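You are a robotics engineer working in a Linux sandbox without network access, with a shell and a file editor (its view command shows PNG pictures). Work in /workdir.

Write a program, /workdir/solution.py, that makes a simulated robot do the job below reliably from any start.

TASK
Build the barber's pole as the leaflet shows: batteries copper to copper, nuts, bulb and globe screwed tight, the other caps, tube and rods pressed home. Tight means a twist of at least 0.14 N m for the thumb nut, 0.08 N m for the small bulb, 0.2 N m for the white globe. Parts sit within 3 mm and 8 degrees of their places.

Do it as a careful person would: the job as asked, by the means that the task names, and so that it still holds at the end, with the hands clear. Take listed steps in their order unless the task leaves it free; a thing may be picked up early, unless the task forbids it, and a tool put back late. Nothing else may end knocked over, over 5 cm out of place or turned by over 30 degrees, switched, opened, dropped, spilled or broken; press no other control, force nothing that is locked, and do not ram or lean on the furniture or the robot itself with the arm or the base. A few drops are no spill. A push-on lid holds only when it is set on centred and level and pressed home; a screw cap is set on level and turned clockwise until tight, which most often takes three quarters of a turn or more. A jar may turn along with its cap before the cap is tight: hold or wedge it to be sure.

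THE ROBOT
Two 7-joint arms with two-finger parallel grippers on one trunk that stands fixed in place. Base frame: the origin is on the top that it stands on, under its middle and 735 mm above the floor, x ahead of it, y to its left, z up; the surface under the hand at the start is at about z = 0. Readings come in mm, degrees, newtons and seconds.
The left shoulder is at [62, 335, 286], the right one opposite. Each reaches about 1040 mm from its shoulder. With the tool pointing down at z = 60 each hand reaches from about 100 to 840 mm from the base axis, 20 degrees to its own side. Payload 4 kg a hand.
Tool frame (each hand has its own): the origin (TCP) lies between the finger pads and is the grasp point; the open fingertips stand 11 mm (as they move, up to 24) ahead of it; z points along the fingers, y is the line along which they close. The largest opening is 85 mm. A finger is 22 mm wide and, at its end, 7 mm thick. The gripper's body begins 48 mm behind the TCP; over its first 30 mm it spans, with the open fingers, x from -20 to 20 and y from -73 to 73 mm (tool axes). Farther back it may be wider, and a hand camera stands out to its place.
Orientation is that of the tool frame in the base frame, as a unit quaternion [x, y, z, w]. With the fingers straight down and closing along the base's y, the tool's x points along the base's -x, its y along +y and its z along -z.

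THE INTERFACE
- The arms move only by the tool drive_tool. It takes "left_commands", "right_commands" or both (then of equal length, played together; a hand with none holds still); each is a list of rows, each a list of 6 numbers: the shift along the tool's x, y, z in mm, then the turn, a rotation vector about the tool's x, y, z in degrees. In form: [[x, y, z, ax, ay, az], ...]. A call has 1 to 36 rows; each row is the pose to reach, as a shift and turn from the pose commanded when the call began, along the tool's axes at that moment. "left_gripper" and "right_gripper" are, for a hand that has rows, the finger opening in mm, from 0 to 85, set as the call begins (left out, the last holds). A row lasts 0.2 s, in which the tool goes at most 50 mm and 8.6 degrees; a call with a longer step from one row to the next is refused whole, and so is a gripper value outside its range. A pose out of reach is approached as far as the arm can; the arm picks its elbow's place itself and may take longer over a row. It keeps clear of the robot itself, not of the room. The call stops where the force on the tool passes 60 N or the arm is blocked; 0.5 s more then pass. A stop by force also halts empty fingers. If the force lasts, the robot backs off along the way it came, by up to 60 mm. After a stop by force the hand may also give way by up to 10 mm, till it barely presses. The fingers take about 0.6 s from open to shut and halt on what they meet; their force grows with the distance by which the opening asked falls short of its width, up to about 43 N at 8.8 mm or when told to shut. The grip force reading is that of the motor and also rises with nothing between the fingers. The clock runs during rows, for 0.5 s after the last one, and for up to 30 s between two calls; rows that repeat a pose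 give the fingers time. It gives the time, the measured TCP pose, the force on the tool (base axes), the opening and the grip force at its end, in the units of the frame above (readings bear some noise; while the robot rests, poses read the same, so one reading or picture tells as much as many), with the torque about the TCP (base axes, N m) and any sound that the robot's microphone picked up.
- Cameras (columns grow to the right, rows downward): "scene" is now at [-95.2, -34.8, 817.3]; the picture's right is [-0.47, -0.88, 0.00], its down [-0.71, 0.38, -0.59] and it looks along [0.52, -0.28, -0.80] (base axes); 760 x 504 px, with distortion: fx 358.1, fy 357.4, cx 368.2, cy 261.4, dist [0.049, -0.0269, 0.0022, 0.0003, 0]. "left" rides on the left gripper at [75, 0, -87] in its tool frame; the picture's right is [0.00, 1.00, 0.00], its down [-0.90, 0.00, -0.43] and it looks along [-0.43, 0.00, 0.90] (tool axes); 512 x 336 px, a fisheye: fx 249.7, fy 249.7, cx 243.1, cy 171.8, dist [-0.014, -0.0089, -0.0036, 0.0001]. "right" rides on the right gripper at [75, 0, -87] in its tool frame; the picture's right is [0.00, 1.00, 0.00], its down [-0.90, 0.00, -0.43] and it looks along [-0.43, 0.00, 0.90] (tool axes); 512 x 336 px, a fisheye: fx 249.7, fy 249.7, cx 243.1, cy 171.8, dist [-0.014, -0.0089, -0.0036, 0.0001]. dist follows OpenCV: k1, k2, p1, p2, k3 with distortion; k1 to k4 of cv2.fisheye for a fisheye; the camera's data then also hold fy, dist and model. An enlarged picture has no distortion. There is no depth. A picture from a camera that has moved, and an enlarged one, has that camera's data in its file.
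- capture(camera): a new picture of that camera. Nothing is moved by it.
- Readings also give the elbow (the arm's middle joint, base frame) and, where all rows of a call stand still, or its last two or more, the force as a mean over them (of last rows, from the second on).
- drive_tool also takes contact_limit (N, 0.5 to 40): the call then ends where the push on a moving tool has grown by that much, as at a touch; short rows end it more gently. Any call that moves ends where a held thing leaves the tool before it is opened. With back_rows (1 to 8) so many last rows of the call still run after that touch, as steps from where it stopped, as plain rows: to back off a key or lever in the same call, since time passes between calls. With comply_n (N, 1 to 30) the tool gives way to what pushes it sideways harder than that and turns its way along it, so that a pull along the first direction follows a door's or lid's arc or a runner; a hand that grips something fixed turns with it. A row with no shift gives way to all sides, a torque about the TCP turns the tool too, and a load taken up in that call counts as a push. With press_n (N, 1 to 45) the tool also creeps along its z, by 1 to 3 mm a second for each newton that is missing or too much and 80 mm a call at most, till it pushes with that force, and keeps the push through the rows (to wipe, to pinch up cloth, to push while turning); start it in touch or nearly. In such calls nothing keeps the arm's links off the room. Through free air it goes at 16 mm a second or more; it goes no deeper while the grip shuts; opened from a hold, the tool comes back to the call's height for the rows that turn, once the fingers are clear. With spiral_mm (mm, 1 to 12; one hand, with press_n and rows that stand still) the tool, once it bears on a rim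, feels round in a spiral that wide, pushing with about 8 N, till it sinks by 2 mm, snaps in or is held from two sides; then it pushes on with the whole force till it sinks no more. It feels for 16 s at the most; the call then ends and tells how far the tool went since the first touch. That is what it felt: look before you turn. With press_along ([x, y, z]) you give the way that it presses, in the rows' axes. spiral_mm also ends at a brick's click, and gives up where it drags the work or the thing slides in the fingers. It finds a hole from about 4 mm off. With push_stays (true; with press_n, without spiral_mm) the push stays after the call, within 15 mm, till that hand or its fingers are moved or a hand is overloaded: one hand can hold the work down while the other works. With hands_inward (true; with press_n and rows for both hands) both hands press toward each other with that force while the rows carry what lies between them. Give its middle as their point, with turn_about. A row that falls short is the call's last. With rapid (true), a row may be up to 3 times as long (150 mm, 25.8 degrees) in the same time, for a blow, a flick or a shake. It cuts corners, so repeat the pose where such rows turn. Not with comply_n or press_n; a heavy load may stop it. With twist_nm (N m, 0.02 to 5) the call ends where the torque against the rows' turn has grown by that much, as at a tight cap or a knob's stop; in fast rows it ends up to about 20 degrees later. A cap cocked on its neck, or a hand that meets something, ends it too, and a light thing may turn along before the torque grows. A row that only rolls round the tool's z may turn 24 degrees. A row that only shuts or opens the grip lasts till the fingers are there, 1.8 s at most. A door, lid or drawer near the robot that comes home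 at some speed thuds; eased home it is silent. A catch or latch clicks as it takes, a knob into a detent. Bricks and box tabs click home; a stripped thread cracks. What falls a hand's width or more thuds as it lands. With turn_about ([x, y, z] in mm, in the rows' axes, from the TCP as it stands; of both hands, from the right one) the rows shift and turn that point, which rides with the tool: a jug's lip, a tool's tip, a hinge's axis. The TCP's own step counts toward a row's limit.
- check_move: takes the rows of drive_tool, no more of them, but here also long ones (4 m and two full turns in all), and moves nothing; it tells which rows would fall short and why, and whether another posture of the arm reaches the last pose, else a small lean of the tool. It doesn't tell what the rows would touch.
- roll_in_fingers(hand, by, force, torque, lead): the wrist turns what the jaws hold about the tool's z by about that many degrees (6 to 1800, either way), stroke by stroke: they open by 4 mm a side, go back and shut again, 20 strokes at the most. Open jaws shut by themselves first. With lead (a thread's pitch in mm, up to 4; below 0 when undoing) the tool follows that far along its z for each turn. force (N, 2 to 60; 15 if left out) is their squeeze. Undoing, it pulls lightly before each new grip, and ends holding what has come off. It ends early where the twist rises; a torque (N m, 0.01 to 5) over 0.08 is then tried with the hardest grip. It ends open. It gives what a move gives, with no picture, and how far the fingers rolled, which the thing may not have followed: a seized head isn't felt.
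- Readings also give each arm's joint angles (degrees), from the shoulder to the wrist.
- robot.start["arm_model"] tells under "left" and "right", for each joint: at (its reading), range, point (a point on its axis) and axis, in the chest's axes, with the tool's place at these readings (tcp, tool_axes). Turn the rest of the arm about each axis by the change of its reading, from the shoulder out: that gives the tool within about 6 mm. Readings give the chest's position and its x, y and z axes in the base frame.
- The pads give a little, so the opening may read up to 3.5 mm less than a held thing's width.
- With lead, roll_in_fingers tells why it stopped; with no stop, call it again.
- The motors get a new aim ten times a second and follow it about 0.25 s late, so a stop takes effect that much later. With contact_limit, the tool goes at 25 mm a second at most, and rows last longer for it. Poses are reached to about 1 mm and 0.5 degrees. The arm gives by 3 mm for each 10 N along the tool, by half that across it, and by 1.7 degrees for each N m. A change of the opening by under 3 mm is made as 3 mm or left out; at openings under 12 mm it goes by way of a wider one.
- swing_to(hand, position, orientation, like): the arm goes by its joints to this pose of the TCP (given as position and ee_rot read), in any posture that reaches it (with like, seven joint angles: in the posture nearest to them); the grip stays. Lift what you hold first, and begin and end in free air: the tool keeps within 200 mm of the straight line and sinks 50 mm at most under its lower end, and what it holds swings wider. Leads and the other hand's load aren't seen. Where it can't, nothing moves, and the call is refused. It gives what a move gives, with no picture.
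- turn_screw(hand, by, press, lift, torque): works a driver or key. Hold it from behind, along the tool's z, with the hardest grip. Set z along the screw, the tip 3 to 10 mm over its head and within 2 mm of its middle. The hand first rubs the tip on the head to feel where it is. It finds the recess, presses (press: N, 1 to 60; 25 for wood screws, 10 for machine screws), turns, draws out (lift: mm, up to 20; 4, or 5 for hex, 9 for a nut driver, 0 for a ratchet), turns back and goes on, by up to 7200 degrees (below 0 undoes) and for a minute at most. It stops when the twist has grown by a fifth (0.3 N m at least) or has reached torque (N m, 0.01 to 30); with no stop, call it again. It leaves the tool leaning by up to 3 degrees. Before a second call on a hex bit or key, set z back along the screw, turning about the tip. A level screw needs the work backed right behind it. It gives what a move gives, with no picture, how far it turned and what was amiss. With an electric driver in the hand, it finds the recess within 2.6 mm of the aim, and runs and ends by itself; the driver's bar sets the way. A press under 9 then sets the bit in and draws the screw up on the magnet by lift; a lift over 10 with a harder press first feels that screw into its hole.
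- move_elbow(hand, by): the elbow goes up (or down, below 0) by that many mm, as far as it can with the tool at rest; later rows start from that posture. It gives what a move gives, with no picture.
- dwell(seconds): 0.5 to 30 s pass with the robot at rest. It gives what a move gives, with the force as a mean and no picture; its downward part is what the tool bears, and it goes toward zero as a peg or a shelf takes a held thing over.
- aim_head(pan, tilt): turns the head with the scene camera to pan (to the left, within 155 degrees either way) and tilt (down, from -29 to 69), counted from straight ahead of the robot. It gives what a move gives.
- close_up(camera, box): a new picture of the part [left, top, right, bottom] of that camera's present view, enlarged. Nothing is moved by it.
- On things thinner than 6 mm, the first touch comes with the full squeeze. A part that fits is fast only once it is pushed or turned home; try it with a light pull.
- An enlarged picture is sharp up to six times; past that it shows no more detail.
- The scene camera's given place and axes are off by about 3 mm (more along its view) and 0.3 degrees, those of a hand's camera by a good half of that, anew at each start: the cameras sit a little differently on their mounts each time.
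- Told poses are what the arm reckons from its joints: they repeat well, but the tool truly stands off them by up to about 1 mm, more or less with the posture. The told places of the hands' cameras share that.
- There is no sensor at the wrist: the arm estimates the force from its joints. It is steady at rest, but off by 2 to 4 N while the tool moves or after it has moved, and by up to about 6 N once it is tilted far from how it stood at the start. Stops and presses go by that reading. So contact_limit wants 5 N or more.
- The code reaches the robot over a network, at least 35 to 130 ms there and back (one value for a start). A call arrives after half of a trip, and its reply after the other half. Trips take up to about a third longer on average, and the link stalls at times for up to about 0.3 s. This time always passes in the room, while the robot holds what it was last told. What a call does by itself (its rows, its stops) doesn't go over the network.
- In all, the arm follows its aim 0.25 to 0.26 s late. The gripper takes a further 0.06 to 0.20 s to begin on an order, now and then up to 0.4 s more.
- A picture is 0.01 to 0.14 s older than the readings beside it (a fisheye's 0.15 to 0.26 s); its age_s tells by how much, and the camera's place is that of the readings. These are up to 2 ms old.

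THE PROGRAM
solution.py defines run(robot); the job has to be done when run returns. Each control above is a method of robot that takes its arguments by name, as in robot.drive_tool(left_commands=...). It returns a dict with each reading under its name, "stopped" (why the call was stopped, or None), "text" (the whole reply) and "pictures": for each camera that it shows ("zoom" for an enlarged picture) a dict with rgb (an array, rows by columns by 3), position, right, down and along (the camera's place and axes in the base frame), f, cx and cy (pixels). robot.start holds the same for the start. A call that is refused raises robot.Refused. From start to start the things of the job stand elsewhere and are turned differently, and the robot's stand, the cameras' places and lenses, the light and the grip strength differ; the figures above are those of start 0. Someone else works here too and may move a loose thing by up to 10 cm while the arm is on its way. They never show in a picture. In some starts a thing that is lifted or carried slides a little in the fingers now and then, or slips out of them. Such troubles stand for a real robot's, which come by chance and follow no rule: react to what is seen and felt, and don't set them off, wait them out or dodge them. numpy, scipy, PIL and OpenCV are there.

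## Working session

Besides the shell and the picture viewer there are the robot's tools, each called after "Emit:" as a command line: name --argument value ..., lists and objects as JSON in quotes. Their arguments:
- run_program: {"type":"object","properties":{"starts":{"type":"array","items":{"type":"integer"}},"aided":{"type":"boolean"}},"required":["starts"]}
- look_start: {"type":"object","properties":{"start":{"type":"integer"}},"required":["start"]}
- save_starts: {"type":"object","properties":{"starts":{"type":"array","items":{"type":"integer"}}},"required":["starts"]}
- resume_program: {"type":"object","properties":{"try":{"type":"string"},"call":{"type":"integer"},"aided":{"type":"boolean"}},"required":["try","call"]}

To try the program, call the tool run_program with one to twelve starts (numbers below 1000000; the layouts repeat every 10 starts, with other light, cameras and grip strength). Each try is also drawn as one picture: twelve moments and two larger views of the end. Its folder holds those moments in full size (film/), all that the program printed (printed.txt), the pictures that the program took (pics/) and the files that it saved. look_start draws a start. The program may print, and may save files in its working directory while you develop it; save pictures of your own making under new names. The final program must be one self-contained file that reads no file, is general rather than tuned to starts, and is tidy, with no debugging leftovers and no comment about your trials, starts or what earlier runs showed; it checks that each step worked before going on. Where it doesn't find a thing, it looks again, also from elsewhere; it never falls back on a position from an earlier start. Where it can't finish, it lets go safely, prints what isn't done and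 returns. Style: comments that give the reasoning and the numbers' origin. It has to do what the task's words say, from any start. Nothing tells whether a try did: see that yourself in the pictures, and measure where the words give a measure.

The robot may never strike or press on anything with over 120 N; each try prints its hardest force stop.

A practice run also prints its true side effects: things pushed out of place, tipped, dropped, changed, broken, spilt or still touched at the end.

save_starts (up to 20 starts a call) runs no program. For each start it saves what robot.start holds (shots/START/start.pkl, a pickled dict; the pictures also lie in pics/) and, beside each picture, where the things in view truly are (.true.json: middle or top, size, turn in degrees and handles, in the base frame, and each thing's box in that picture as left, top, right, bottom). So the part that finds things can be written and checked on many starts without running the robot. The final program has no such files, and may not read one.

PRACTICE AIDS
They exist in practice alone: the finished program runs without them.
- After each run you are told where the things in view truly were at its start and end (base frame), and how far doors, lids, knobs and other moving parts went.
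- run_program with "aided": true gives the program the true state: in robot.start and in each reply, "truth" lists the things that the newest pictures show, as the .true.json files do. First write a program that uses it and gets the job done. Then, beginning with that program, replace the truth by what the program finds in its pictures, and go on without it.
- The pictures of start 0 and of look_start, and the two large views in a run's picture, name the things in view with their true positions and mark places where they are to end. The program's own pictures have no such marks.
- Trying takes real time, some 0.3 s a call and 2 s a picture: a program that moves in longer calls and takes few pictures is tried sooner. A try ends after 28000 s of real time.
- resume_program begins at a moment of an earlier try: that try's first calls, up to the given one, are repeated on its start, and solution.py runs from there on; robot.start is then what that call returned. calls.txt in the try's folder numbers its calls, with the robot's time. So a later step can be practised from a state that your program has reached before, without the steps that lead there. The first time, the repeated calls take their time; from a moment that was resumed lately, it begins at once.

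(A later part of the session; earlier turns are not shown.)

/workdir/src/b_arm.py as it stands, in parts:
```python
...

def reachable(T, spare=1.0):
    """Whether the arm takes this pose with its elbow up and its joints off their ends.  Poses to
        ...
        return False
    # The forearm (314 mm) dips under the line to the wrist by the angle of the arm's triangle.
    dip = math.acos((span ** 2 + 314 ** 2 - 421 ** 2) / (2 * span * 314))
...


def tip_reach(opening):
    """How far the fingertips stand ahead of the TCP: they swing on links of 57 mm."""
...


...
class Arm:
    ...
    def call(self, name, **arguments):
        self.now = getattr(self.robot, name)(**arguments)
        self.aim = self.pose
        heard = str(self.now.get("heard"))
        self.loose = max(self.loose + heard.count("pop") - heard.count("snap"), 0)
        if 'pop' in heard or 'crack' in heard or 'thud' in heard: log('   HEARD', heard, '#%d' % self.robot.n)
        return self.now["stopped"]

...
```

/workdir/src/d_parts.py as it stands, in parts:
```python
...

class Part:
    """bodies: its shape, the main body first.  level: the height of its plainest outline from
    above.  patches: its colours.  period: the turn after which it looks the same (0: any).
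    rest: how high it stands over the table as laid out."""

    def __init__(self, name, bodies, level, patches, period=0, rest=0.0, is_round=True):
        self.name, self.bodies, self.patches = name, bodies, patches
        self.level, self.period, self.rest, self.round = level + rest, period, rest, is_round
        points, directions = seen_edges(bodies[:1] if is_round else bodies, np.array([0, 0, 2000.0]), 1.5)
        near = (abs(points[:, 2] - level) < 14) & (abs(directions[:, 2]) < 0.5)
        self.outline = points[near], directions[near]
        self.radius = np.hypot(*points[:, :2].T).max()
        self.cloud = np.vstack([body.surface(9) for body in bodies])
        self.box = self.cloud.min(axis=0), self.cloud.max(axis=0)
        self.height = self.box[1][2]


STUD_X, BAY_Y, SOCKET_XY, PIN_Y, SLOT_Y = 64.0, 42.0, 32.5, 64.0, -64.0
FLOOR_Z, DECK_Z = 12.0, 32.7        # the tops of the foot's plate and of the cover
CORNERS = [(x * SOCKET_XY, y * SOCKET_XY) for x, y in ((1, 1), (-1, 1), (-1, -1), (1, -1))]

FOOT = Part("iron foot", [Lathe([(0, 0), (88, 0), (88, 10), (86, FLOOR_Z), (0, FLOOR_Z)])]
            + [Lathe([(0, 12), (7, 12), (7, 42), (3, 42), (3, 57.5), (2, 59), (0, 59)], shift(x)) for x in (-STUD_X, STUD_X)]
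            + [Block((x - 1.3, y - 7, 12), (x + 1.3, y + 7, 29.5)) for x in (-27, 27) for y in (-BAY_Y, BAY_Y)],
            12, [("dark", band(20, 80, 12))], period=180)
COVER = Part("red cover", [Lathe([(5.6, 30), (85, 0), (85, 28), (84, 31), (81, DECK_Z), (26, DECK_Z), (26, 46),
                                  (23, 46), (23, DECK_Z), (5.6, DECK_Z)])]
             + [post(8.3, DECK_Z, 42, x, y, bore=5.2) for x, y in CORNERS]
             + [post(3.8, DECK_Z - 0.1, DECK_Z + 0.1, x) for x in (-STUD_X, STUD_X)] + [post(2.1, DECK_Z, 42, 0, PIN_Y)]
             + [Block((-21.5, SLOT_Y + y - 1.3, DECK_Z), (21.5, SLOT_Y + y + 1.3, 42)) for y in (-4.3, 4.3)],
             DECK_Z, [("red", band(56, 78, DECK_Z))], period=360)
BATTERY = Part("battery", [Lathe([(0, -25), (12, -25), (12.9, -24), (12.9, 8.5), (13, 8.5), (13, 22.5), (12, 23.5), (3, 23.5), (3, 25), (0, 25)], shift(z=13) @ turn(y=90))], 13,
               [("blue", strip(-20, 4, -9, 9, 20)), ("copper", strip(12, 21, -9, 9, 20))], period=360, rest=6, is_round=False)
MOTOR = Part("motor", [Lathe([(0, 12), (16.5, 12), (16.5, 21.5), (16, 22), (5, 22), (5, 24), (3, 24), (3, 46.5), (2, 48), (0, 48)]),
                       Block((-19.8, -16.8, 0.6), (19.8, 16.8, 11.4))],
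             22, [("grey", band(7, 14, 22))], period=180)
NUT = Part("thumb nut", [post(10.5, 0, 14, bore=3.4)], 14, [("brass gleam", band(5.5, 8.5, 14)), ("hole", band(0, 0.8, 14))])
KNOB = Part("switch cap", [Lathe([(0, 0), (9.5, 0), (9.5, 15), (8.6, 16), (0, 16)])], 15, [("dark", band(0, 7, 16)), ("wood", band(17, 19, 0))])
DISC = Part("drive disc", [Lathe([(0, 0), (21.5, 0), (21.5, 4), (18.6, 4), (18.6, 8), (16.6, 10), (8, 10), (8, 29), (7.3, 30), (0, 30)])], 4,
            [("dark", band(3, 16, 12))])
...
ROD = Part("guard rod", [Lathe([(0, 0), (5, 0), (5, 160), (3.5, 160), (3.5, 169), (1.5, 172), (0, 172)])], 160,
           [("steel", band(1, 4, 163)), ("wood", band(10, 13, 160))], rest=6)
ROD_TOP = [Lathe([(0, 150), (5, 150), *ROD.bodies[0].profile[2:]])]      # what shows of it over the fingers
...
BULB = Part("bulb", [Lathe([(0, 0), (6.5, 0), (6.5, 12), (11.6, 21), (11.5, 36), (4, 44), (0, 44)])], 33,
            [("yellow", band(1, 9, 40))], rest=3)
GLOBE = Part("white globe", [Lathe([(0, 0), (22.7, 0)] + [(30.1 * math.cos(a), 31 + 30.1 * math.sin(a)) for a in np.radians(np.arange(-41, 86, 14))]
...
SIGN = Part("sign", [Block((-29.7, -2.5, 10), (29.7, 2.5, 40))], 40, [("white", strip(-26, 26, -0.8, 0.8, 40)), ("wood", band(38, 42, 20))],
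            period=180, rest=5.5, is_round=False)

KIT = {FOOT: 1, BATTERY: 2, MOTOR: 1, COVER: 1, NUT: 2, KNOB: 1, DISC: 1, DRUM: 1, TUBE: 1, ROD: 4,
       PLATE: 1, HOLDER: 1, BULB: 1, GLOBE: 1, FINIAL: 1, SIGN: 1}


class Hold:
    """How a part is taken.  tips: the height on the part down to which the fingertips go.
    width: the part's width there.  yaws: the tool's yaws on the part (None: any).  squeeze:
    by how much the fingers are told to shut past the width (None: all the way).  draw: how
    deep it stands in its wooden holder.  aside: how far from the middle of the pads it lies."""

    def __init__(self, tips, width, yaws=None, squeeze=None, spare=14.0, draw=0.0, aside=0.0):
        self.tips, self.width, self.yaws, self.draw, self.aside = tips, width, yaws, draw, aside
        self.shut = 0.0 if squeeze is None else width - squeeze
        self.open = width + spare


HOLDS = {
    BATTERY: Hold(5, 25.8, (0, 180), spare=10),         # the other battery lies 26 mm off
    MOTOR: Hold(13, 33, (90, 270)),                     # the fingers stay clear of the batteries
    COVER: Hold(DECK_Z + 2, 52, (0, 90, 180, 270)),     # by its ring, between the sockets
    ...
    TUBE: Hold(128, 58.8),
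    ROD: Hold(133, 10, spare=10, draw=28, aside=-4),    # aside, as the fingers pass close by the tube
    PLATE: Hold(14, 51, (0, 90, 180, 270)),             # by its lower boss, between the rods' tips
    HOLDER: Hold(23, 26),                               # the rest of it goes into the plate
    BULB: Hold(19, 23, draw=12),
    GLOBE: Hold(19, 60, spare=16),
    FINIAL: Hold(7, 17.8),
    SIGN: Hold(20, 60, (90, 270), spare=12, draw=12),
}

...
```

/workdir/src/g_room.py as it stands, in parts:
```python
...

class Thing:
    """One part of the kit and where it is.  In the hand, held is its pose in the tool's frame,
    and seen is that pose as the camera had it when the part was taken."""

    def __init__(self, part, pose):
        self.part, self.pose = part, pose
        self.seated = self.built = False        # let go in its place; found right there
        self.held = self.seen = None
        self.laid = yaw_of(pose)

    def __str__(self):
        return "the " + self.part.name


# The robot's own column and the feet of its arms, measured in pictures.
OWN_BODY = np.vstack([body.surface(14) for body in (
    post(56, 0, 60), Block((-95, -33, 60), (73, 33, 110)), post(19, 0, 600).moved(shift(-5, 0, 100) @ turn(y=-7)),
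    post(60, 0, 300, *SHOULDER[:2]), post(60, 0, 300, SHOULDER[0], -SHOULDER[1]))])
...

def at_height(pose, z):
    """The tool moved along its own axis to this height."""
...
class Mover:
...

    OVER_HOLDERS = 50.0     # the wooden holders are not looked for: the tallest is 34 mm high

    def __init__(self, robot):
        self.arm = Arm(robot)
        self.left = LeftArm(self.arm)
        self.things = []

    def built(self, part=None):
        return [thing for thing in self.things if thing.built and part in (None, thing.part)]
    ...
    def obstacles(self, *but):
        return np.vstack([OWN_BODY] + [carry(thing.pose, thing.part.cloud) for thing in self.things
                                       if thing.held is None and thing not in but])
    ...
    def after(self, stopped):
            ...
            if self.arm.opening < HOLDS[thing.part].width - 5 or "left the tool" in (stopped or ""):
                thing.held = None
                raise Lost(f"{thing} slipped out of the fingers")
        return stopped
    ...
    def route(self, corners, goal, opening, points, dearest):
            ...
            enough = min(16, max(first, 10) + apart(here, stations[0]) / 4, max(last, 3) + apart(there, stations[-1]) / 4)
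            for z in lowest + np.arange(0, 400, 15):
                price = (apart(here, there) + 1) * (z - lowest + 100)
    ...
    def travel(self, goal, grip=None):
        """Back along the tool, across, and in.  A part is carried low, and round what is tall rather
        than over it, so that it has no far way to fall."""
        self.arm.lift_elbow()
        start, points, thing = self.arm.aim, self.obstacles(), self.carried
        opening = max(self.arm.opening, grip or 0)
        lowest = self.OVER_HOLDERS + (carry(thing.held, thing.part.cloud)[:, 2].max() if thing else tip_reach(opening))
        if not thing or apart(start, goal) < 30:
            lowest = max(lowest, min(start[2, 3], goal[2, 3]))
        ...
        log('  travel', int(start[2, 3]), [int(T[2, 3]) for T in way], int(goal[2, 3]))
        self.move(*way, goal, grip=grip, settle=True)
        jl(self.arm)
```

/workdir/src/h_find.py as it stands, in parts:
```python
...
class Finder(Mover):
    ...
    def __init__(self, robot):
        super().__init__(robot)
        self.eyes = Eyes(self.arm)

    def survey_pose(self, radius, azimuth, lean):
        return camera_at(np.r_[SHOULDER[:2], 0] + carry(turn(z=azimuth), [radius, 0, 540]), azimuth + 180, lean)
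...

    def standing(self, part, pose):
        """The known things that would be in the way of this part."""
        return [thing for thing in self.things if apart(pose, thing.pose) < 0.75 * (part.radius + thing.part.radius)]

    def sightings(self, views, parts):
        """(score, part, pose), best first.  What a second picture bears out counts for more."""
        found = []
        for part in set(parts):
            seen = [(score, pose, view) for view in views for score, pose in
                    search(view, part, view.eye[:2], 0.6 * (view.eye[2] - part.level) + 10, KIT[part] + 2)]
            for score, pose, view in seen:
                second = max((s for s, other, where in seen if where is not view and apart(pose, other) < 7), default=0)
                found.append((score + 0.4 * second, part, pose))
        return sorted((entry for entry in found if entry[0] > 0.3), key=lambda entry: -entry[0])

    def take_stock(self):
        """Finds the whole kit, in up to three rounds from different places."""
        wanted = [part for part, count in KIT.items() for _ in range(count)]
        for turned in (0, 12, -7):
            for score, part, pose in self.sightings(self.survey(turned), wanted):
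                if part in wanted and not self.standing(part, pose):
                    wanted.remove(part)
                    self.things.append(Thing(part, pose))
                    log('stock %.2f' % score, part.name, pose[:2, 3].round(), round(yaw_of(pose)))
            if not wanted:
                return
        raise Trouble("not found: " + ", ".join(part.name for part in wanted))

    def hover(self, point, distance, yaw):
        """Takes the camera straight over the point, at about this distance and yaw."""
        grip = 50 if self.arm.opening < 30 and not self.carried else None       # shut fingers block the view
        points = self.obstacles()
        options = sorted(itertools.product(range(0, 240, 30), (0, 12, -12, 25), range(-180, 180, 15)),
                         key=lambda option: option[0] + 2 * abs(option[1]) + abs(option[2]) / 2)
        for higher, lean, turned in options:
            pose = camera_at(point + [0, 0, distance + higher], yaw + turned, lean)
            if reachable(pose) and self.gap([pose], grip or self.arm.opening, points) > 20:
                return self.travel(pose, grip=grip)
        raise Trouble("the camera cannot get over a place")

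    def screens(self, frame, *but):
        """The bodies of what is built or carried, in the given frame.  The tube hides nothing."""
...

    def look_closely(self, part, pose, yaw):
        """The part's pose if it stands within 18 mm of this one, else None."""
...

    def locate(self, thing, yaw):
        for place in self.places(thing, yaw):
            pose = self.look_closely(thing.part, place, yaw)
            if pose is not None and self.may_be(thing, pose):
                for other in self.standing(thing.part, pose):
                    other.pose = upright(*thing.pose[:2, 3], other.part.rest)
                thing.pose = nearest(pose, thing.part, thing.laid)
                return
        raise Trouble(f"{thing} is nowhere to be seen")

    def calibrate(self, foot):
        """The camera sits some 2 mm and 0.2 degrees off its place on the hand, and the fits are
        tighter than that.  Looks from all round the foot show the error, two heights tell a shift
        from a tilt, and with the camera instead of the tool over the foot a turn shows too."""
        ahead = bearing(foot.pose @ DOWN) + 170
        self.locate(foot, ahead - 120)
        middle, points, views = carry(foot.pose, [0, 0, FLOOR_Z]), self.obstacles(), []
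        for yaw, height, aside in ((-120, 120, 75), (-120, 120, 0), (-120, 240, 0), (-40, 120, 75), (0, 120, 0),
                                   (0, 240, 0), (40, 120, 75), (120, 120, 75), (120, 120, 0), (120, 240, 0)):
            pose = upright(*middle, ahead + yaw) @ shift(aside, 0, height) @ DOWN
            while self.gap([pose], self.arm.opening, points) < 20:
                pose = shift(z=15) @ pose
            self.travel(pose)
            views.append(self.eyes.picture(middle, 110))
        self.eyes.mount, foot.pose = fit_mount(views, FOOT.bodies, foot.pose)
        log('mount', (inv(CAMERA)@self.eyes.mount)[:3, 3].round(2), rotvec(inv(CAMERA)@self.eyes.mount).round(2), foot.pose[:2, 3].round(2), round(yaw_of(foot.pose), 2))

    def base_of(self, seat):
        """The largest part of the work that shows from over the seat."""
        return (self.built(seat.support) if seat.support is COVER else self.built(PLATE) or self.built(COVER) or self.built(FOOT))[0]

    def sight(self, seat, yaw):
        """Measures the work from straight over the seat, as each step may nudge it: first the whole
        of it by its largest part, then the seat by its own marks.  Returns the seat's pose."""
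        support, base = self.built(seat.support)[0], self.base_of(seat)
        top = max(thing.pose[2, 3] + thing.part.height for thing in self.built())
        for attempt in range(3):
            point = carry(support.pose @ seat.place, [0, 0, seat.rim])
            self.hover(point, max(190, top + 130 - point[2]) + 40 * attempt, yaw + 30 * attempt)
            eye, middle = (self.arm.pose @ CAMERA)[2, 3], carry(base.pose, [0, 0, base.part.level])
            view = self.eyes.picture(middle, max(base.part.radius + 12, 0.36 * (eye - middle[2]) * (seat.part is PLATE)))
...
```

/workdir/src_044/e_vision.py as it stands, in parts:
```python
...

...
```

View /tmp/a.png

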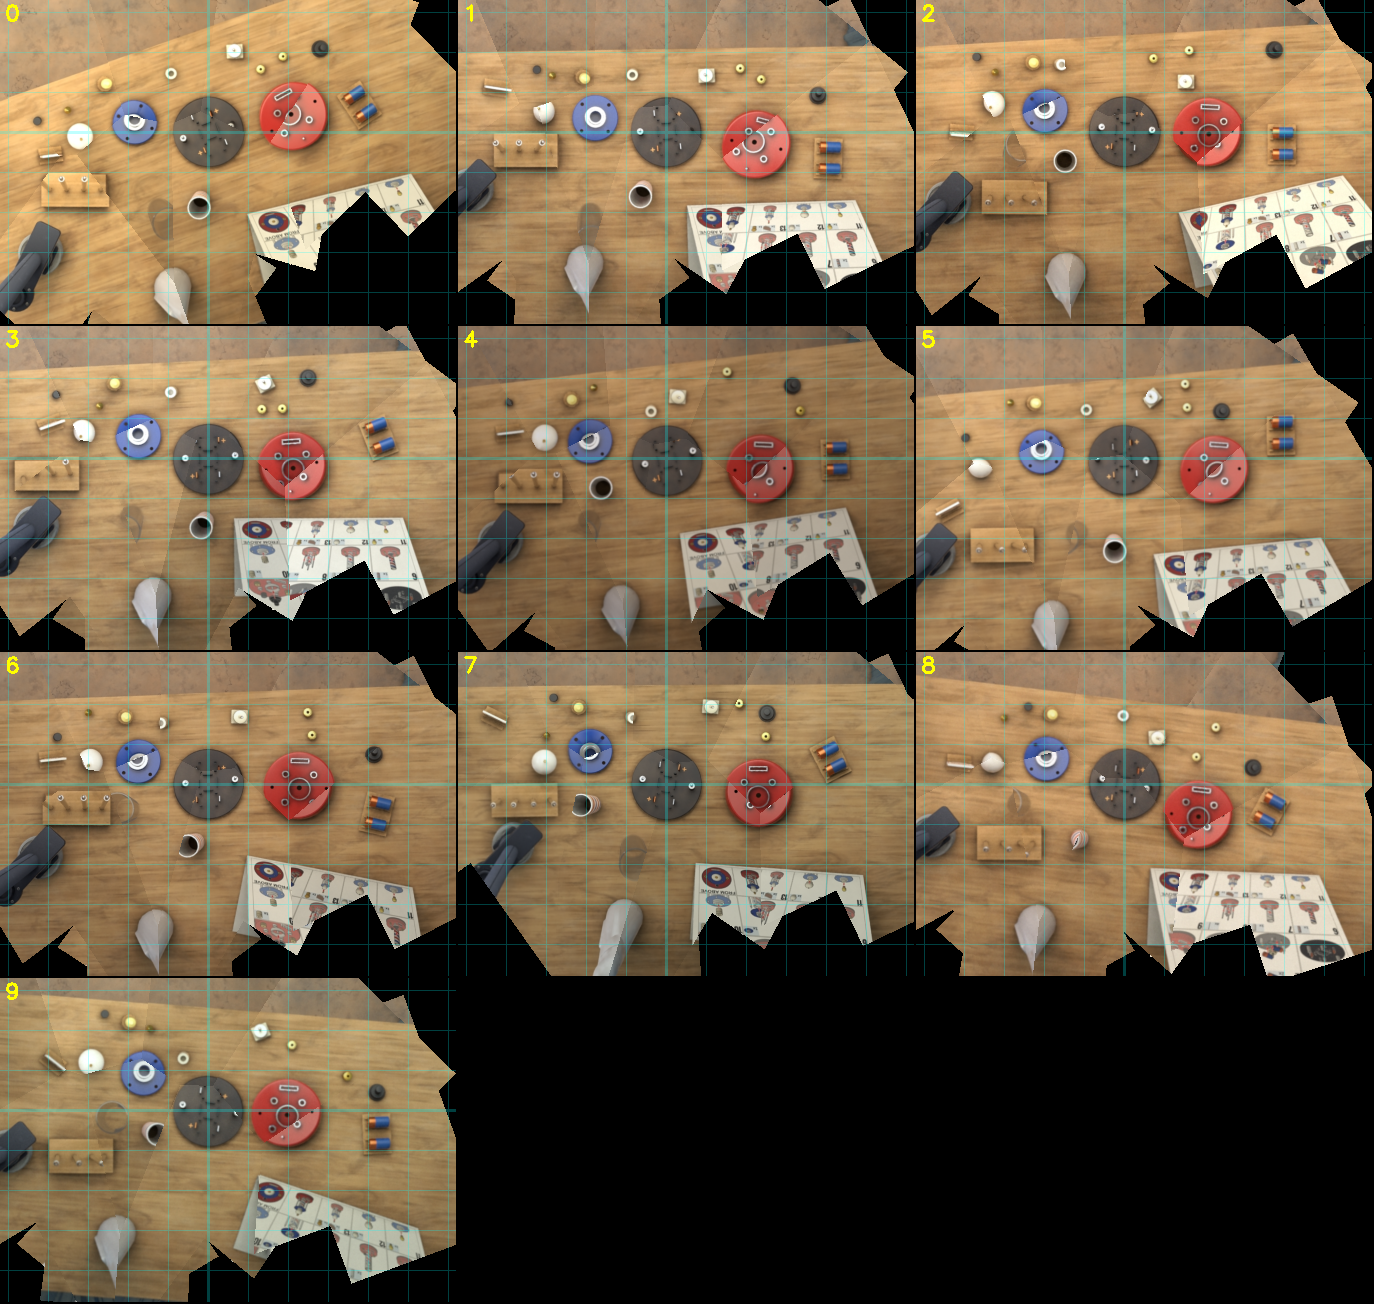

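```bash
cd /workdir; cp -r src src_047; cd dev; cat > /tmp/ed.py <<'E'
from sub import *
# ---- parts
between('d_parts.py','class Part:','STUD_X, BAY_Y','''class Part:
    """bodies: its shape, the main body first.  level: the height of its plainest outline from
    above.  patches: its colours.  period: the turn after which it looks the same (0: any).
    rest: how high it stands over the table as laid out, in the wooden rack given."""

    def __init__(self, name, bodies, level, patches, period=0, rest=0.0, rack=None, is_round=True):
        self.name, self.bodies, self.level, self.patches = name, bodies, level, patches
        self.period, self.rest, self.round = period, rest, is_round
        self.rack = rack.surface(9) - [0, 0, rest] if rack else np.zeros((0, 3))
        self.kind, self.tilt, self.lie = self, 0.0, np.eye(4)
        points, directions = seen_edges(bodies[:1] if is_round else bodies, np.array([0, 0, 2000.0]), 1.5)
        near = (abs(points[:, 2] - level) < 14) & (abs(directions[:, 2]) < 0.5)
        self.outline = points[near], directions[near]
        self.radius = np.hypot(*points[:, :2].T).max()
        self.cloud = np.vstack([body.surface(9) for body in bodies])
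        self.box = self.cloud.min(axis=0), self.cloud.max(axis=0)
        self.height = self.box[1][2]


class Toppled(Part):
    """A part of that kind as it lies after a fall: spun about its axis, then tilted over toward x.
    Its frame is on the table, under the point of its axis that is middle from its bottom.  width:
    its width there.  grip: where on its axis it is taken to be stood up, if not there."""

    def __init__(self, kind, tilt, middle, width, colour, spin=0, grip=None, period=360):
        lie = turn(y=tilt) @ turn(z=spin) @ shift(z=-middle)
        cloud = carry(lie, kind.cloud)
        axis, top = -cloud[:, 2].min(), np.ptp(cloud[:, 2])
        lie = shift(z=axis) @ lie
        if tilt == 180:
            level, period, patch = top, 0, band(0.28 * width, 0.4 * width, top)
        else:
            level, patch = axis, strip(0.6 * cloud[:, 0].min(), 0.6 * cloud[:, 0].max(), -width / 4, width / 4, axis + 0.4 * width)
        super().__init__(kind.name, [body.moved(lie) for body in kind.bodies], level, [(colour, patch)], period, is_round=not period)
        self.kind, self.tilt, self.lie, self.width = kind, tilt, lie, width
        self.axis, self.grip = axis, carry(lie, [0, 0, grip or middle])


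''')
sub('d_parts.py','period=360, rest=6, is_round=False)','period=360,\n               rest=6, rack=Block((-34, -23, 0), (34, 23, 9)), is_round=False)')
sub('d_parts.py','("wood", band(10, 13, 160))], rest=6)','("wood", band(10, 13, 160))], rest=6, rack=post(45, 0, 32))')
sub('d_parts.py','band(1, 9, 40))], rest=3)','band(1, 9, 40))], rest=3, rack=post(19, 0, 16))')
sub('d_parts.py','period=180, rest=5.5, is_round=False)','period=180, rest=5.5, rack=Block((-30, -20, 0), (30, 20, 16)), is_round=False)')
sub('d_parts.py','''PLATE: 1, HOLDER: 1, BULB: 1, GLOBE: 1, FINIAL: 1, SIGN: 1}
''','''PLATE: 1, HOLDER: 1, BULB: 1, GLOBE: 1, FINIAL: 1, SIGN: 1}

# The ways in which parts come to rest.  The drum and the tube are stood up by their upper ends,
# where their walls miss the palm.
TOPPLED = [
    Toppled(MOTOR, 90, 11, 39.6, "grey", spin=90), Toppled(MOTOR, 108, 11, 33.4, "grey"),
    Toppled(NUT, 90, 7, 20.7, "brass gleam", period=180), Toppled(NUT, 180, 7, 20.7, "brass gleam"),
    Toppled(KNOB, 90, 8, 19.3, "dark"), Toppled(KNOB, 180, 8, 19.3, "dark"),
    Toppled(DISC, 118, 3, 43, "dark"),
    Toppled(DRUM, 90, 70, 42, "red white blue", grip=115, period=180),
    Toppled(TUBE, 90, 80, 58.8, "glass wood", grip=135, period=180), Toppled(TUBE, 180, 140, 58.8, "glass wood"),
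    Toppled(ROD, 90, 84, 10, "steel"),
    Toppled(HOLDER, 90, 16, 26, "white", period=180), Toppled(HOLDER, 180, 16, 26, "white"),
    Toppled(BULB, 90, 26, 23, "yellow"),
    Toppled(FINIAL, 83, 15, 17.8, "brass"),
    Toppled(SIGN, 90, 23, 60, "white", spin=90),
]
''')
sub('d_parts.py','''all the way).  draw: how
    deep it stands in its wooden holder.  aside: how far from the middle of the pads it lies."""

    def __init__(self, tips, width, yaws=None, squeeze=None, spare=14.0, draw=0.0, aside=0.0):
        self.tips, self.width, self.yaws, self.draw, self.aside = tips, width, yaws, draw, aside''','''all the way).  aside: how
    far from the middle of the pads it lies."""

    def __init__(self, tips, width, yaws=None, squeeze=None, spare=14.0, aside=0.0):
        self.tips, self.width, self.yaws, self.squeeze, self.aside = tips, width, yaws, squeeze, aside''')
sub('d_parts.py','spare=10, draw=28, aside=-4),    #','spare=10, aside=-4),             #')
sub('d_parts.py','Hold(19, 23, draw=12)','Hold(19, 23)')
sub('d_parts.py','''spare=12, draw=12),
}''','''spare=12),
}
HOLDS.update({part: Hold(max(part.axis - 9, 1), part.width, None if part.round else (0, 180), HOLDS[part.kind].squeeze)
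              for part in TOPPLED})''')
# ---- vision
sub('e_vision.py','level = part.level - part.rest + rest','level = part.level + rest')
sub('e_vision.py','def search(view, part, centre, radius, count=4, rest=None):\n    """Where the part may stand within radius of centre:','def search(view, part, centre, radius, rest, count=4):\n    """Where the part may stand, rest over the table and within radius of centre:')
sub('e_vision.py','part.rest if rest is None else rest):','rest):')
# ---- arm
sub('b_arm.py','''def reachable(T, spare=1.0):''','''def forearm(T):
    """The forearm's direction with the elbow up.  It is 314 mm long, the upper arm 421 mm, and it
    dips under the line to the wrist by the angle of their triangle."""
    to_wrist = carry(T, [0, 0, -WRIST_BACK]) - SHOULDER
    span = np.linalg.norm(to_wrist)
    slope = math.asin(to_wrist[2] / span) - math.acos((span ** 2 + 314 ** 2 - 421 ** 2) / (2 * span * 314))
    return np.r_[to_wrist[:2] / np.linalg.norm(to_wrist[:2]) * math.cos(slope), math.sin(slope)]


def reachable(T, spare=1.0):''')
between('b_arm.py','    # The forearm (314 mm) dips','def tip_reach','''    along = forearm(T)
    if (to_wrist - 314 * along)[:2] @ to_wrist[:2] < (70 * spare - 115) * np.linalg.norm(to_wrist[:2]):
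        return False        # the elbow, toward the wall
    return math.degrees(math.acos(along @ T[:3, 2])) < 115 - 5 * spare     # the wrist bends 117 at most


def limber(T):
    """Whether the wrist can take a pose that leans far over: it must not be near straight, nor
    bent upward, and the last joint's angle is reckoned in full."""
    if not reachable(T):
        return False
    along = forearm(T)
    x, y, z = along @ T[:3, :3]
    return z < 0.9 and (T[:3, 2] - z * along)[2] < 0.1 and abs(wrap(math.degrees(math.atan2(y, x)) + 10)) < 140


''')
sub('b_arm.py','''        self.now = getattr(self.robot, name)(**arguments)
''','''        try:
            self.now = getattr(self.robot, name)(**arguments)
        except self.robot.Refused as refusal:
            raise Trouble(f"the robot refused a move: {refusal}")
''')
# ---- room
between('g_room.py','class Thing:','# The robot\'s own column','''class Thing:
    """One part of the kit and where it is; part tells how it lies.  In the hand, held is its pose
    in the tool's frame, and seen is that pose as the camera had it when the part was taken."""

    def __init__(self, part, pose):
        self.kind, self.part, self.pose = part, part, pose
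        self.seated = self.built = False        # let go in its place; found right there
        self.astray = self.fallen = False       # it has to be looked for; it has been on its side
        self.flipped = False                    # it is upside down, though it does not look so
        self.held = self.seen = None
        self.laid, self.rack = pose, carry(pose, part.rack)

    def __str__(self):
        return "the " + self.part.name


''')
sub('g_room.py','''    OVER_HOLDERS = 50.0     # the wooden holders are not looked for: the tallest is 34 mm high

''','')
sub('g_room.py','''        self.things = []
''','''        self.things = []
        self.fixed = OWN_BODY       # points on all that stays where it is
''')
sub('g_room.py','np.vstack([OWN_BODY] + [carry','np.vstack([self.fixed] + [carry')
sub('g_room.py','''        lowest = self.OVER_HOLDERS + (carry(thing.held, thing.part.cloud)[:, 2].max() if thing else tip_reach(opening))
''','''        lowest = tip_reach(opening) + 50
        if thing:
            lowest = 12 + max(pose[2, 3] - carry(pose @ thing.held, thing.part.cloud)[:, 2].min() for pose in (start, goal))
''')
sub('g_room.py','''rather
        than over it, so that it has no far way to fall."""''','''rather
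        than over it, and slowly, so that it neither falls nor rolls far if it slips."""''')
sub('g_room.py','self.move(*way, goal, grip=grip, settle=True)','self.move(*way, goal, step=24 if thing else 45, grip=grip, settle=True)')
sub('g_room.py','lowest + np.arange(0, 400, 15)','lowest + np.r_[0:60:8, 64:400:15]')
sub('g_room.py','''                thing.held = None
''','''                thing.held, thing.astray, thing.fallen = None, True, True
''')
E
python /tmp/ed.py; grep -n 'laid\|\.level\|\.rest\b\|draw' ../src/[fghi]*.py | cut -c1-170
```

```text
../src/g_room.py:13:        self.laid = yaw_of(pose)
../src/h_find.py:40:                    search(view, part, view.eye[:2], 0.6 * (view.eye[2] - part.level) + 10, KIT[part] + 2)]
../src/h_find.py:79:        point = np.r_[pose[:2, 3], part.level]
../src/h_find.py:90:                self.hover(np.r_[thing.pose[:2, 3], thing.part.level], 340, yaw)
../src/h_find.py:91:                views = [self.eyes.picture(np.r_[thing.pose[:2, 3], thing.part.level], 170)]
../src/h_find.py:111:                    other.pose = upright(*thing.pose[:2, 3], other.part.rest)
../src/h_find.py:112:                thing.pose = nearest(pose, thing.part, thing.laid)
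../src/h_find.py:145:            eye, middle = (self.arm.pose @ CAMERA)[2, 3], carry(base.pose, [0, 0, base.part.level])
../src/h_find.py:169:        point = carry(base.pose, [0, 0, base.part.level])
../src/i_build.py:59:        view = self.eyes.picture(carry(thing.pose, [0, 0, part.level - part.rest]), min(part.radius + 16, 70))
../src/i_build.py:75:        self.move(shift(z=hold.draw + 15) @ arm.aim, step=20)
../src/i_build.py:134:        view = self.eyes.picture(carry(base.pose, [0, 0, base.part.level]), base.part.radius + 12)
../src/i_build.py:353:            rough = nearest(self.built(seat.support)[0].pose @ seat.place, thing.part, thing.laid)
../src/i_build.py:355:            goal = self.take(thing, nearest(goal, thing.part, thing.laid))
../src/i_build.py:391:                        thing.pose = upright(*thing.pose[:2, 3], thing.part.rest, yaw_of(thing.pose))
../src/i_build.py:402:        foot.laid, foot.built = cover.laid, True        # the foot is the same both ways roundTraceback (most recent call last):
  File "/tmp/ed.py", line 1, in <module>
    from sub import *
ModuleNotFoundError: No module named 'sub'
```

```bash
cd /workdir/dev; PYTHONPATH=. python /tmp/ed.py; cat > /tmp/ed2.py <<'E'
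from sub import *
sub('g_room.py','self.laid, self.rack = pose, carry(pose, part.rack)','self.homes = [pose]                     # the racks and seats that it may drop back into')
sub('g_room.py','''def at_height(pose, z):''','''def forearm_gap(pose, points):
    along, off = forearm(pose), points - carry(pose, [0, 0, -WRIST_BACK])
    return np.linalg.norm(off - np.outer(np.clip(off @ along, -314, 0), along), axis=1).min() - 50


def at_height(pose, z):''')
# ---------------- finder
sub('h_find.py','''        self.eyes = Eyes(self.arm)
''','''        self.eyes = Eyes(self.arm)
        self.spots = []             # places that are sure to be on the table
''')
between('h_find.py','    def standing(self','    def hover(self','''    def standing(self, part, pose):
        """The known things that would be in the way of this part."""
        return [thing for thing in self.things if apart(pose, thing.pose) < 0.75 * (part.radius + thing.part.radius)]

    def sightings(self, views, guesses):
        """(score, part, pose) for pairs of a part and the height that it stands at, best first.
        What a second picture bears out counts for more."""
        found = []
        for part, rest in guesses:
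            seen = [(score, pose, view) for view in views for score, pose in
                    search(view, part, view.eye[:2], 0.6 * (view.eye[2] - part.level - rest) + 10, rest, KIT[part.kind] + 2)]
            for score, pose, view in seen:
                second = max((s for s, other, where in seen if where is not view and apart(pose, other) < 7), default=0)
                found.append((score + 0.4 * second, part, pose))
        return sorted((entry for entry in found if entry[0] > 0.3), key=lambda entry: -entry[0])

    def take_stock(self):
        """Finds the whole kit, in up to three rounds from different places."""
        wanted = [part for part, count in KIT.items() for _ in range(count)]
        for turned in (0, 12, -7):
            for score, part, pose in self.sightings(self.survey(turned), {(part, part.rest) for part in wanted}):
                if part in wanted and not self.standing(part, pose):
                    wanted.remove(part)
                    self.things.append(Thing(part, pose))
                    log('stock %.2f' % score, part.name, pose[:2, 3].round(), round(yaw_of(pose)))
            if not wanted:
                return
        raise Trouble("not found: " + ", ".join(part.name for part in wanted))

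    def map_table(self, foot):
        """The racks stay where their parts were found.  The kit is laid out along the table, all
        between its parts is table, and the leaflet leans on an easel behind the cover and the batteries."""
        places = np.float32([thing.pose[:2, 3] for thing in self.things])
        x, y = np.linalg.svd(places - places.mean(axis=0))[2][0]
        table = upright(*foot.pose[:2, 3], 0, math.degrees(math.atan2(y, x)) + 180 * (y > 0))
        front = min([-130] + [(inv(table) @ thing.pose)[1, 3] - thing.part.radius - 25
                              for thing in self.things if thing.part in (COVER, BATTERY)])
        easel = [(x, front - back, z) for x in range(45, 600, 20) for back in range(0, 160, 10) for z in range(int(1.6 * back), -1, -20)
                 if x < 50 or z > 1.6 * back - 20]
        self.fixed = np.vstack([OWN_BODY, carry(table, easel)] + [carry(thing.pose, thing.part.rack) for thing in self.things])
        hull = cv2.convexHull(places)
        self.spots = [spot for spot in carry(table, [(x, y, 0) for x in range(-450, 451, 30) for y in range(-240, 241, 30)])
                      if cv2.pointPolygonTest(hull, spot[:2].tolist(), True) > 25]

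''')
between('h_find.py','    def hover(self','    def screens(self','''    def hover(self, point, distance, yaw, slant=0.0):
        """Takes the camera over the point, at about this distance and yaw: straight over it, or
        drawn back by that share of the distance."""
        grip = 50 if self.arm.opening < 30 and not self.carried else None       # shut fingers block the view
        points = self.obstacles()
        options = sorted(itertools.product(range(0, 240, 30), (0, 12, -12, 25), range(-180, 180, 15)),
                         key=lambda option: option[0] + 2 * abs(option[1]) + abs(option[2]) * (0.5 + 3 * slant))
        for higher, lean, turned in options:
            pose = camera_at(point + carry(turn(z=yaw + turned), [-slant, 0, 1]) * (distance + higher), yaw + turned, lean)
            if reachable(pose) and self.gap([pose], grip or self.arm.opening, points) > 20:
                return self.travel(pose, grip=grip)
        raise Trouble("the camera cannot get over a place")

''')
between('h_find.py','    def look_closely(self','    def calibrate(self','''    def locate(self, thing, yaw):
        """Measures a thing that stands within 18 mm of where it was."""
        part, point = thing.part, carry(thing.pose, [0, 0, thing.part.level])
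        self.hover(point, 175 + part.radius, yaw)
        found = search(self.eyes.picture(point, part.radius + 22), part, point[:2], 18, thing.pose[2, 3])
        log(' close look', part.name, [(round(s, 2), T[:2, 3].round(1).tolist(), round(yaw_of(T), 1)) for s, T in found[:2]])
        if not found or found[0][0] < 0.35:
            raise Trouble(f"{thing} is not where it was")
        thing.pose = nearest(found[0][1], part, yaw_of(thing.pose))

    def floors(self, point, beyond):
        """The heights of the table, and of the flat tops that come this near to the point."""
        return [0.0] + [thing.pose[2, 3] + thing.part.level for thing in self.things
                        if thing.part in (FOOT, COVER, PLATE) and not thing.astray
                        and np.linalg.norm(thing.pose[:2, 3] - point[:2]) < thing.part.radius + beyond]

    def guesses(self, thing, point, beyond):
        """How and how high a thing that has gone astray may rest near the point."""
        lies = [part for part in TOPPLED if part.kind is thing.kind and part.tilt < 180]
        return list(itertools.product([thing.kind] + lies, self.floors(point, beyond))) + [
            (thing.kind, home[2, 3]) for home in thing.homes if home[2, 3] and np.linalg.norm(home[:2, 3] - point[:2]) < 25]

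    def places(self, thing):
        """Where to look for a thing: where it was, then round there, then all over the table."""
        tried, was = [thing.pose], thing.pose[:3, 3]
        yield was
        for turned in (None, 0, 12):
            if turned is None:
                point = np.r_[was[:2], max(self.floors(was, 0)) / 2]
                self.hover(point, 400, tilt_and_yaw(self.arm.aim)[1])
                seen = self.sightings([self.eyes.picture(point, 210)], self.guesses(thing, was, 120))
            else:
                seen = self.sightings(self.survey(turned), self.guesses(thing, was, -math.inf))
            log(' seen', [(round(s, 2), p.tilt, *np.int32(T[:3, 3]).tolist()) for s, p, T in seen[:6]])
            enough = len(tried) + 3
            for _, part, pose in seen:
                if len(tried) < enough and self.may_be(thing, part, pose) and all(apart(pose, T) > 18 for T in tried):
                    tried.append(pose)
                    yield pose[:3, 3]

    def others_at(self, thing, part, pose):
        """The other things that are known to stand just there."""
        middle = carry(pose, [0, 0, part.level])
        return [other for other in self.things if other is not thing and other.part.radius < 35
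                and apart(pose, other.pose) < other.part.radius + 3 and abs(carry(other.pose, [0, 0, other.part.level])[2] - middle[2]) < 40]

    def may_be(self, thing, part, pose):
        """Whether the place is free, or else has a thing that may have been taken for this one:
        from afar, a nut and the finial look much alike."""
        return all(not thing.fallen and {thing.kind, other.kind} == {NUT, FINIAL} and not other.built
                   for other in self.others_at(thing, part, pose))

    def examine(self, thing, point):
        """Looks for the thing near the point from above, and then from one side, which tells how
        high it lies and how it slopes.  Returns the best account as (score, part, pose)."""
        guesses = self.guesses(thing, point, 15)
        self.hover(np.r_[point[:2], max(part.level + rest for part, rest in guesses)], 175 + thing.kind.radius, tilt_and_yaw(self.arm.aim)[1])
        eye = (self.arm.pose @ CAMERA)[2, 3]
        above = self.eyes.picture(np.r_[point[:2], 0], max((part.radius + 28) * eye / (eye - part.level - rest) for part, rest in guesses))
        found = sorted(((score, part, pose) for part, rest in guesses for score, pose in search(above, part, point[:2], 25, rest, 2)
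                        if score > 0.2 and self.may_be(thing, part, pose)), key=lambda entry: -entry[0])[:4]
        log(' above', '#%d' % self.arm.robot.n, [(round(s, 2), p.tilt, *np.int32(T[:3, 3]).tolist(), round(yaw_of(T))) for s, p, T in found])
        if not found:
            return 0.0, None, None
        _, part, pose = found[0]
        across = [tilt_and_yaw(self.arm.aim)[1]] if part.round else [yaw_of(pose) + side for side in (-90, 90)]
        middle = carry(pose, [0, 0, part.level])
        self.hover(middle, 150 + part.radius, min(across, key=lambda yaw: abs(wrist_roll(upright(*middle, yaw) @ DOWN))), slant=0.5)
        aside, accounts = self.eyes.picture(middle, part.radius + 25), []
        for first, part, pose in found:
            free = {"z": 36, "ay": 24} if part.tilt and part.radius > 60 else {"z": 12, "y": 1.5}
            pose, second = fit(aside, part.bodies, pose, screens=self.screens(pose, thing), **free)
            accounts.append((first + second, part, pose))
        log(' aside', [(round(s, 2), p.tilt, *T[:3, 3].round(1).tolist(), round(math.degrees(math.asin(T[2, 0])))) for s, p, T in accounts], tru(self.arm, rep.name, pose))
        return max(accounts, key=lambda entry: entry[0])

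    def find(self, thing):
        """Finds a thing that has been moved or has fallen, however it lies."""
        for point in self.places(thing):
            score, part, pose = self.examine(thing, point)
            if score > 0.8:
                for other in self.others_at(thing, part, pose):
                    other.pose = thing.pose
                # Where both ends look alike: the foot stays near where it came down.
                x, y, _ = (pose - thing.pose)[:3, 3]
                heading = math.degrees(math.atan2(y, x)) if part.tilt and not thing.part.tilt else yaw_of(thing.pose)
                thing.part, thing.pose = part, nearest(pose, part, heading)
                return
        raise Trouble(f"{thing} is nowhere to be seen")

''')
sub('h_find.py','point[:2], 130, rest=base.pose[2, 3])','point[:2], 130, base.pose[2, 3])')
between('h_find.py','        self.locate(foot, ahead - 120)','        middle, points, views','''        try:
            self.locate(foot, ahead - 120)
        except Trouble:
            self.find(foot)
''')
sub('h_find.py','''        self.eyes.mount, foot.pose = fit_mount''','''        self.eyes.mount, foot.pose = fit_mount''')
E
PYTHONPATH=. python /tmp/ed2.py; grep -h 'touch' ../runs/03[1-4]*/log.txt | grep -v 'rod' | head -0; python - <<'E'
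import glob,re,collections
D=collections.defaultdict(list)
for f in sorted(glob.glob('/workdir/runs/0[34]*/log.txt')):
    cur=None
    for l in open(f):
        if l.startswith('=='): cur=' '.join(l.split('#')[0].split()[3:])
        m=re.match(r'  (touch|spiral) #\d+ \[(.*?)\] F(\S+)',l)
        if m: D[cur].append(m[1][0]+'%.1f/%s'%(float(m[2].split()[2]),m[3]))
for k,v in D.items(): print(k,' '.join(v[-22:]))
E
```

```text
battery t0.1/3 t0.0/3 t-1.0/3 t0.4/1 t0.0/1 t0.2/2 t0.0/1 t0.2/1 t0.1/6 t0.1/2 t0.0/1 t-0.2/1
motor t8.6/-1 t4.0/0 t4.4/1 t4.4/-1 t4.2/0 t4.0/0 t3.7/-0 t3.9/0 t4.2/0 t4.3/-0 t5.0/-1 t4.7/-1 t4.4/-1 t4.2/0 t3.6/-1 t2.8/1 t2.6/-1 t2.9/1 t6.6/1 s0.1/0 t-0.1/6 t0.0/0
red cover t0.3/0 t0.8/-2 t0.2/5 t0.6/-1 t0.2/-2
thumb nut t6.0/-1 t6.1/2 t13.1/0 t13.2/-1 t13.3/-0 t3.1/-1 t5.8/1 t5.9/2 t5.8/1 t6.1/2 t6.3/0
switch cap t1.1/3 t0.9/1 t1.1/2
drive disc t8.7/3 t8.9/1 t8.6/1 t8.5/1 t8.5/2 t8.8/2 t8.8/3 t8.6/1 t1.1/3 t0.9/6 t-1.1/5
striped drum t0.2/2 t-0.1/1 t-0.0/3
clear tube t14.0/0 t13.8/-1 t1.3/-0 t13.9/-0 t13.7/-2 t14.3/-1 t14.0/-2 t14.1/-1 t13.8/1 t1.2/-1 t0.8/5
guard rod t10.5/0 t2.0/2 t1.4/1 t1.1/4 t1.2/1 t9.9/-2 t1.3/0 t1.2/5 t1.0/1 t1.2/2 t1.0/6
blue top plate t1.9/1 t1.2/1
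lamp holder t21.0/2 t20.4/1 t21.0/0 t14.7/1 t12.9/6
bulb t6.6/-0 t6.6/0
white globe t6.6/6 t6.9/0 t6.8/3 t7.0/-0
brass finial t2.0/2
sign t9.6/1 t9.7/-1 t9.7/0 t9.7/1 t9.3/-0 t9.2/1 t0.8/0
```

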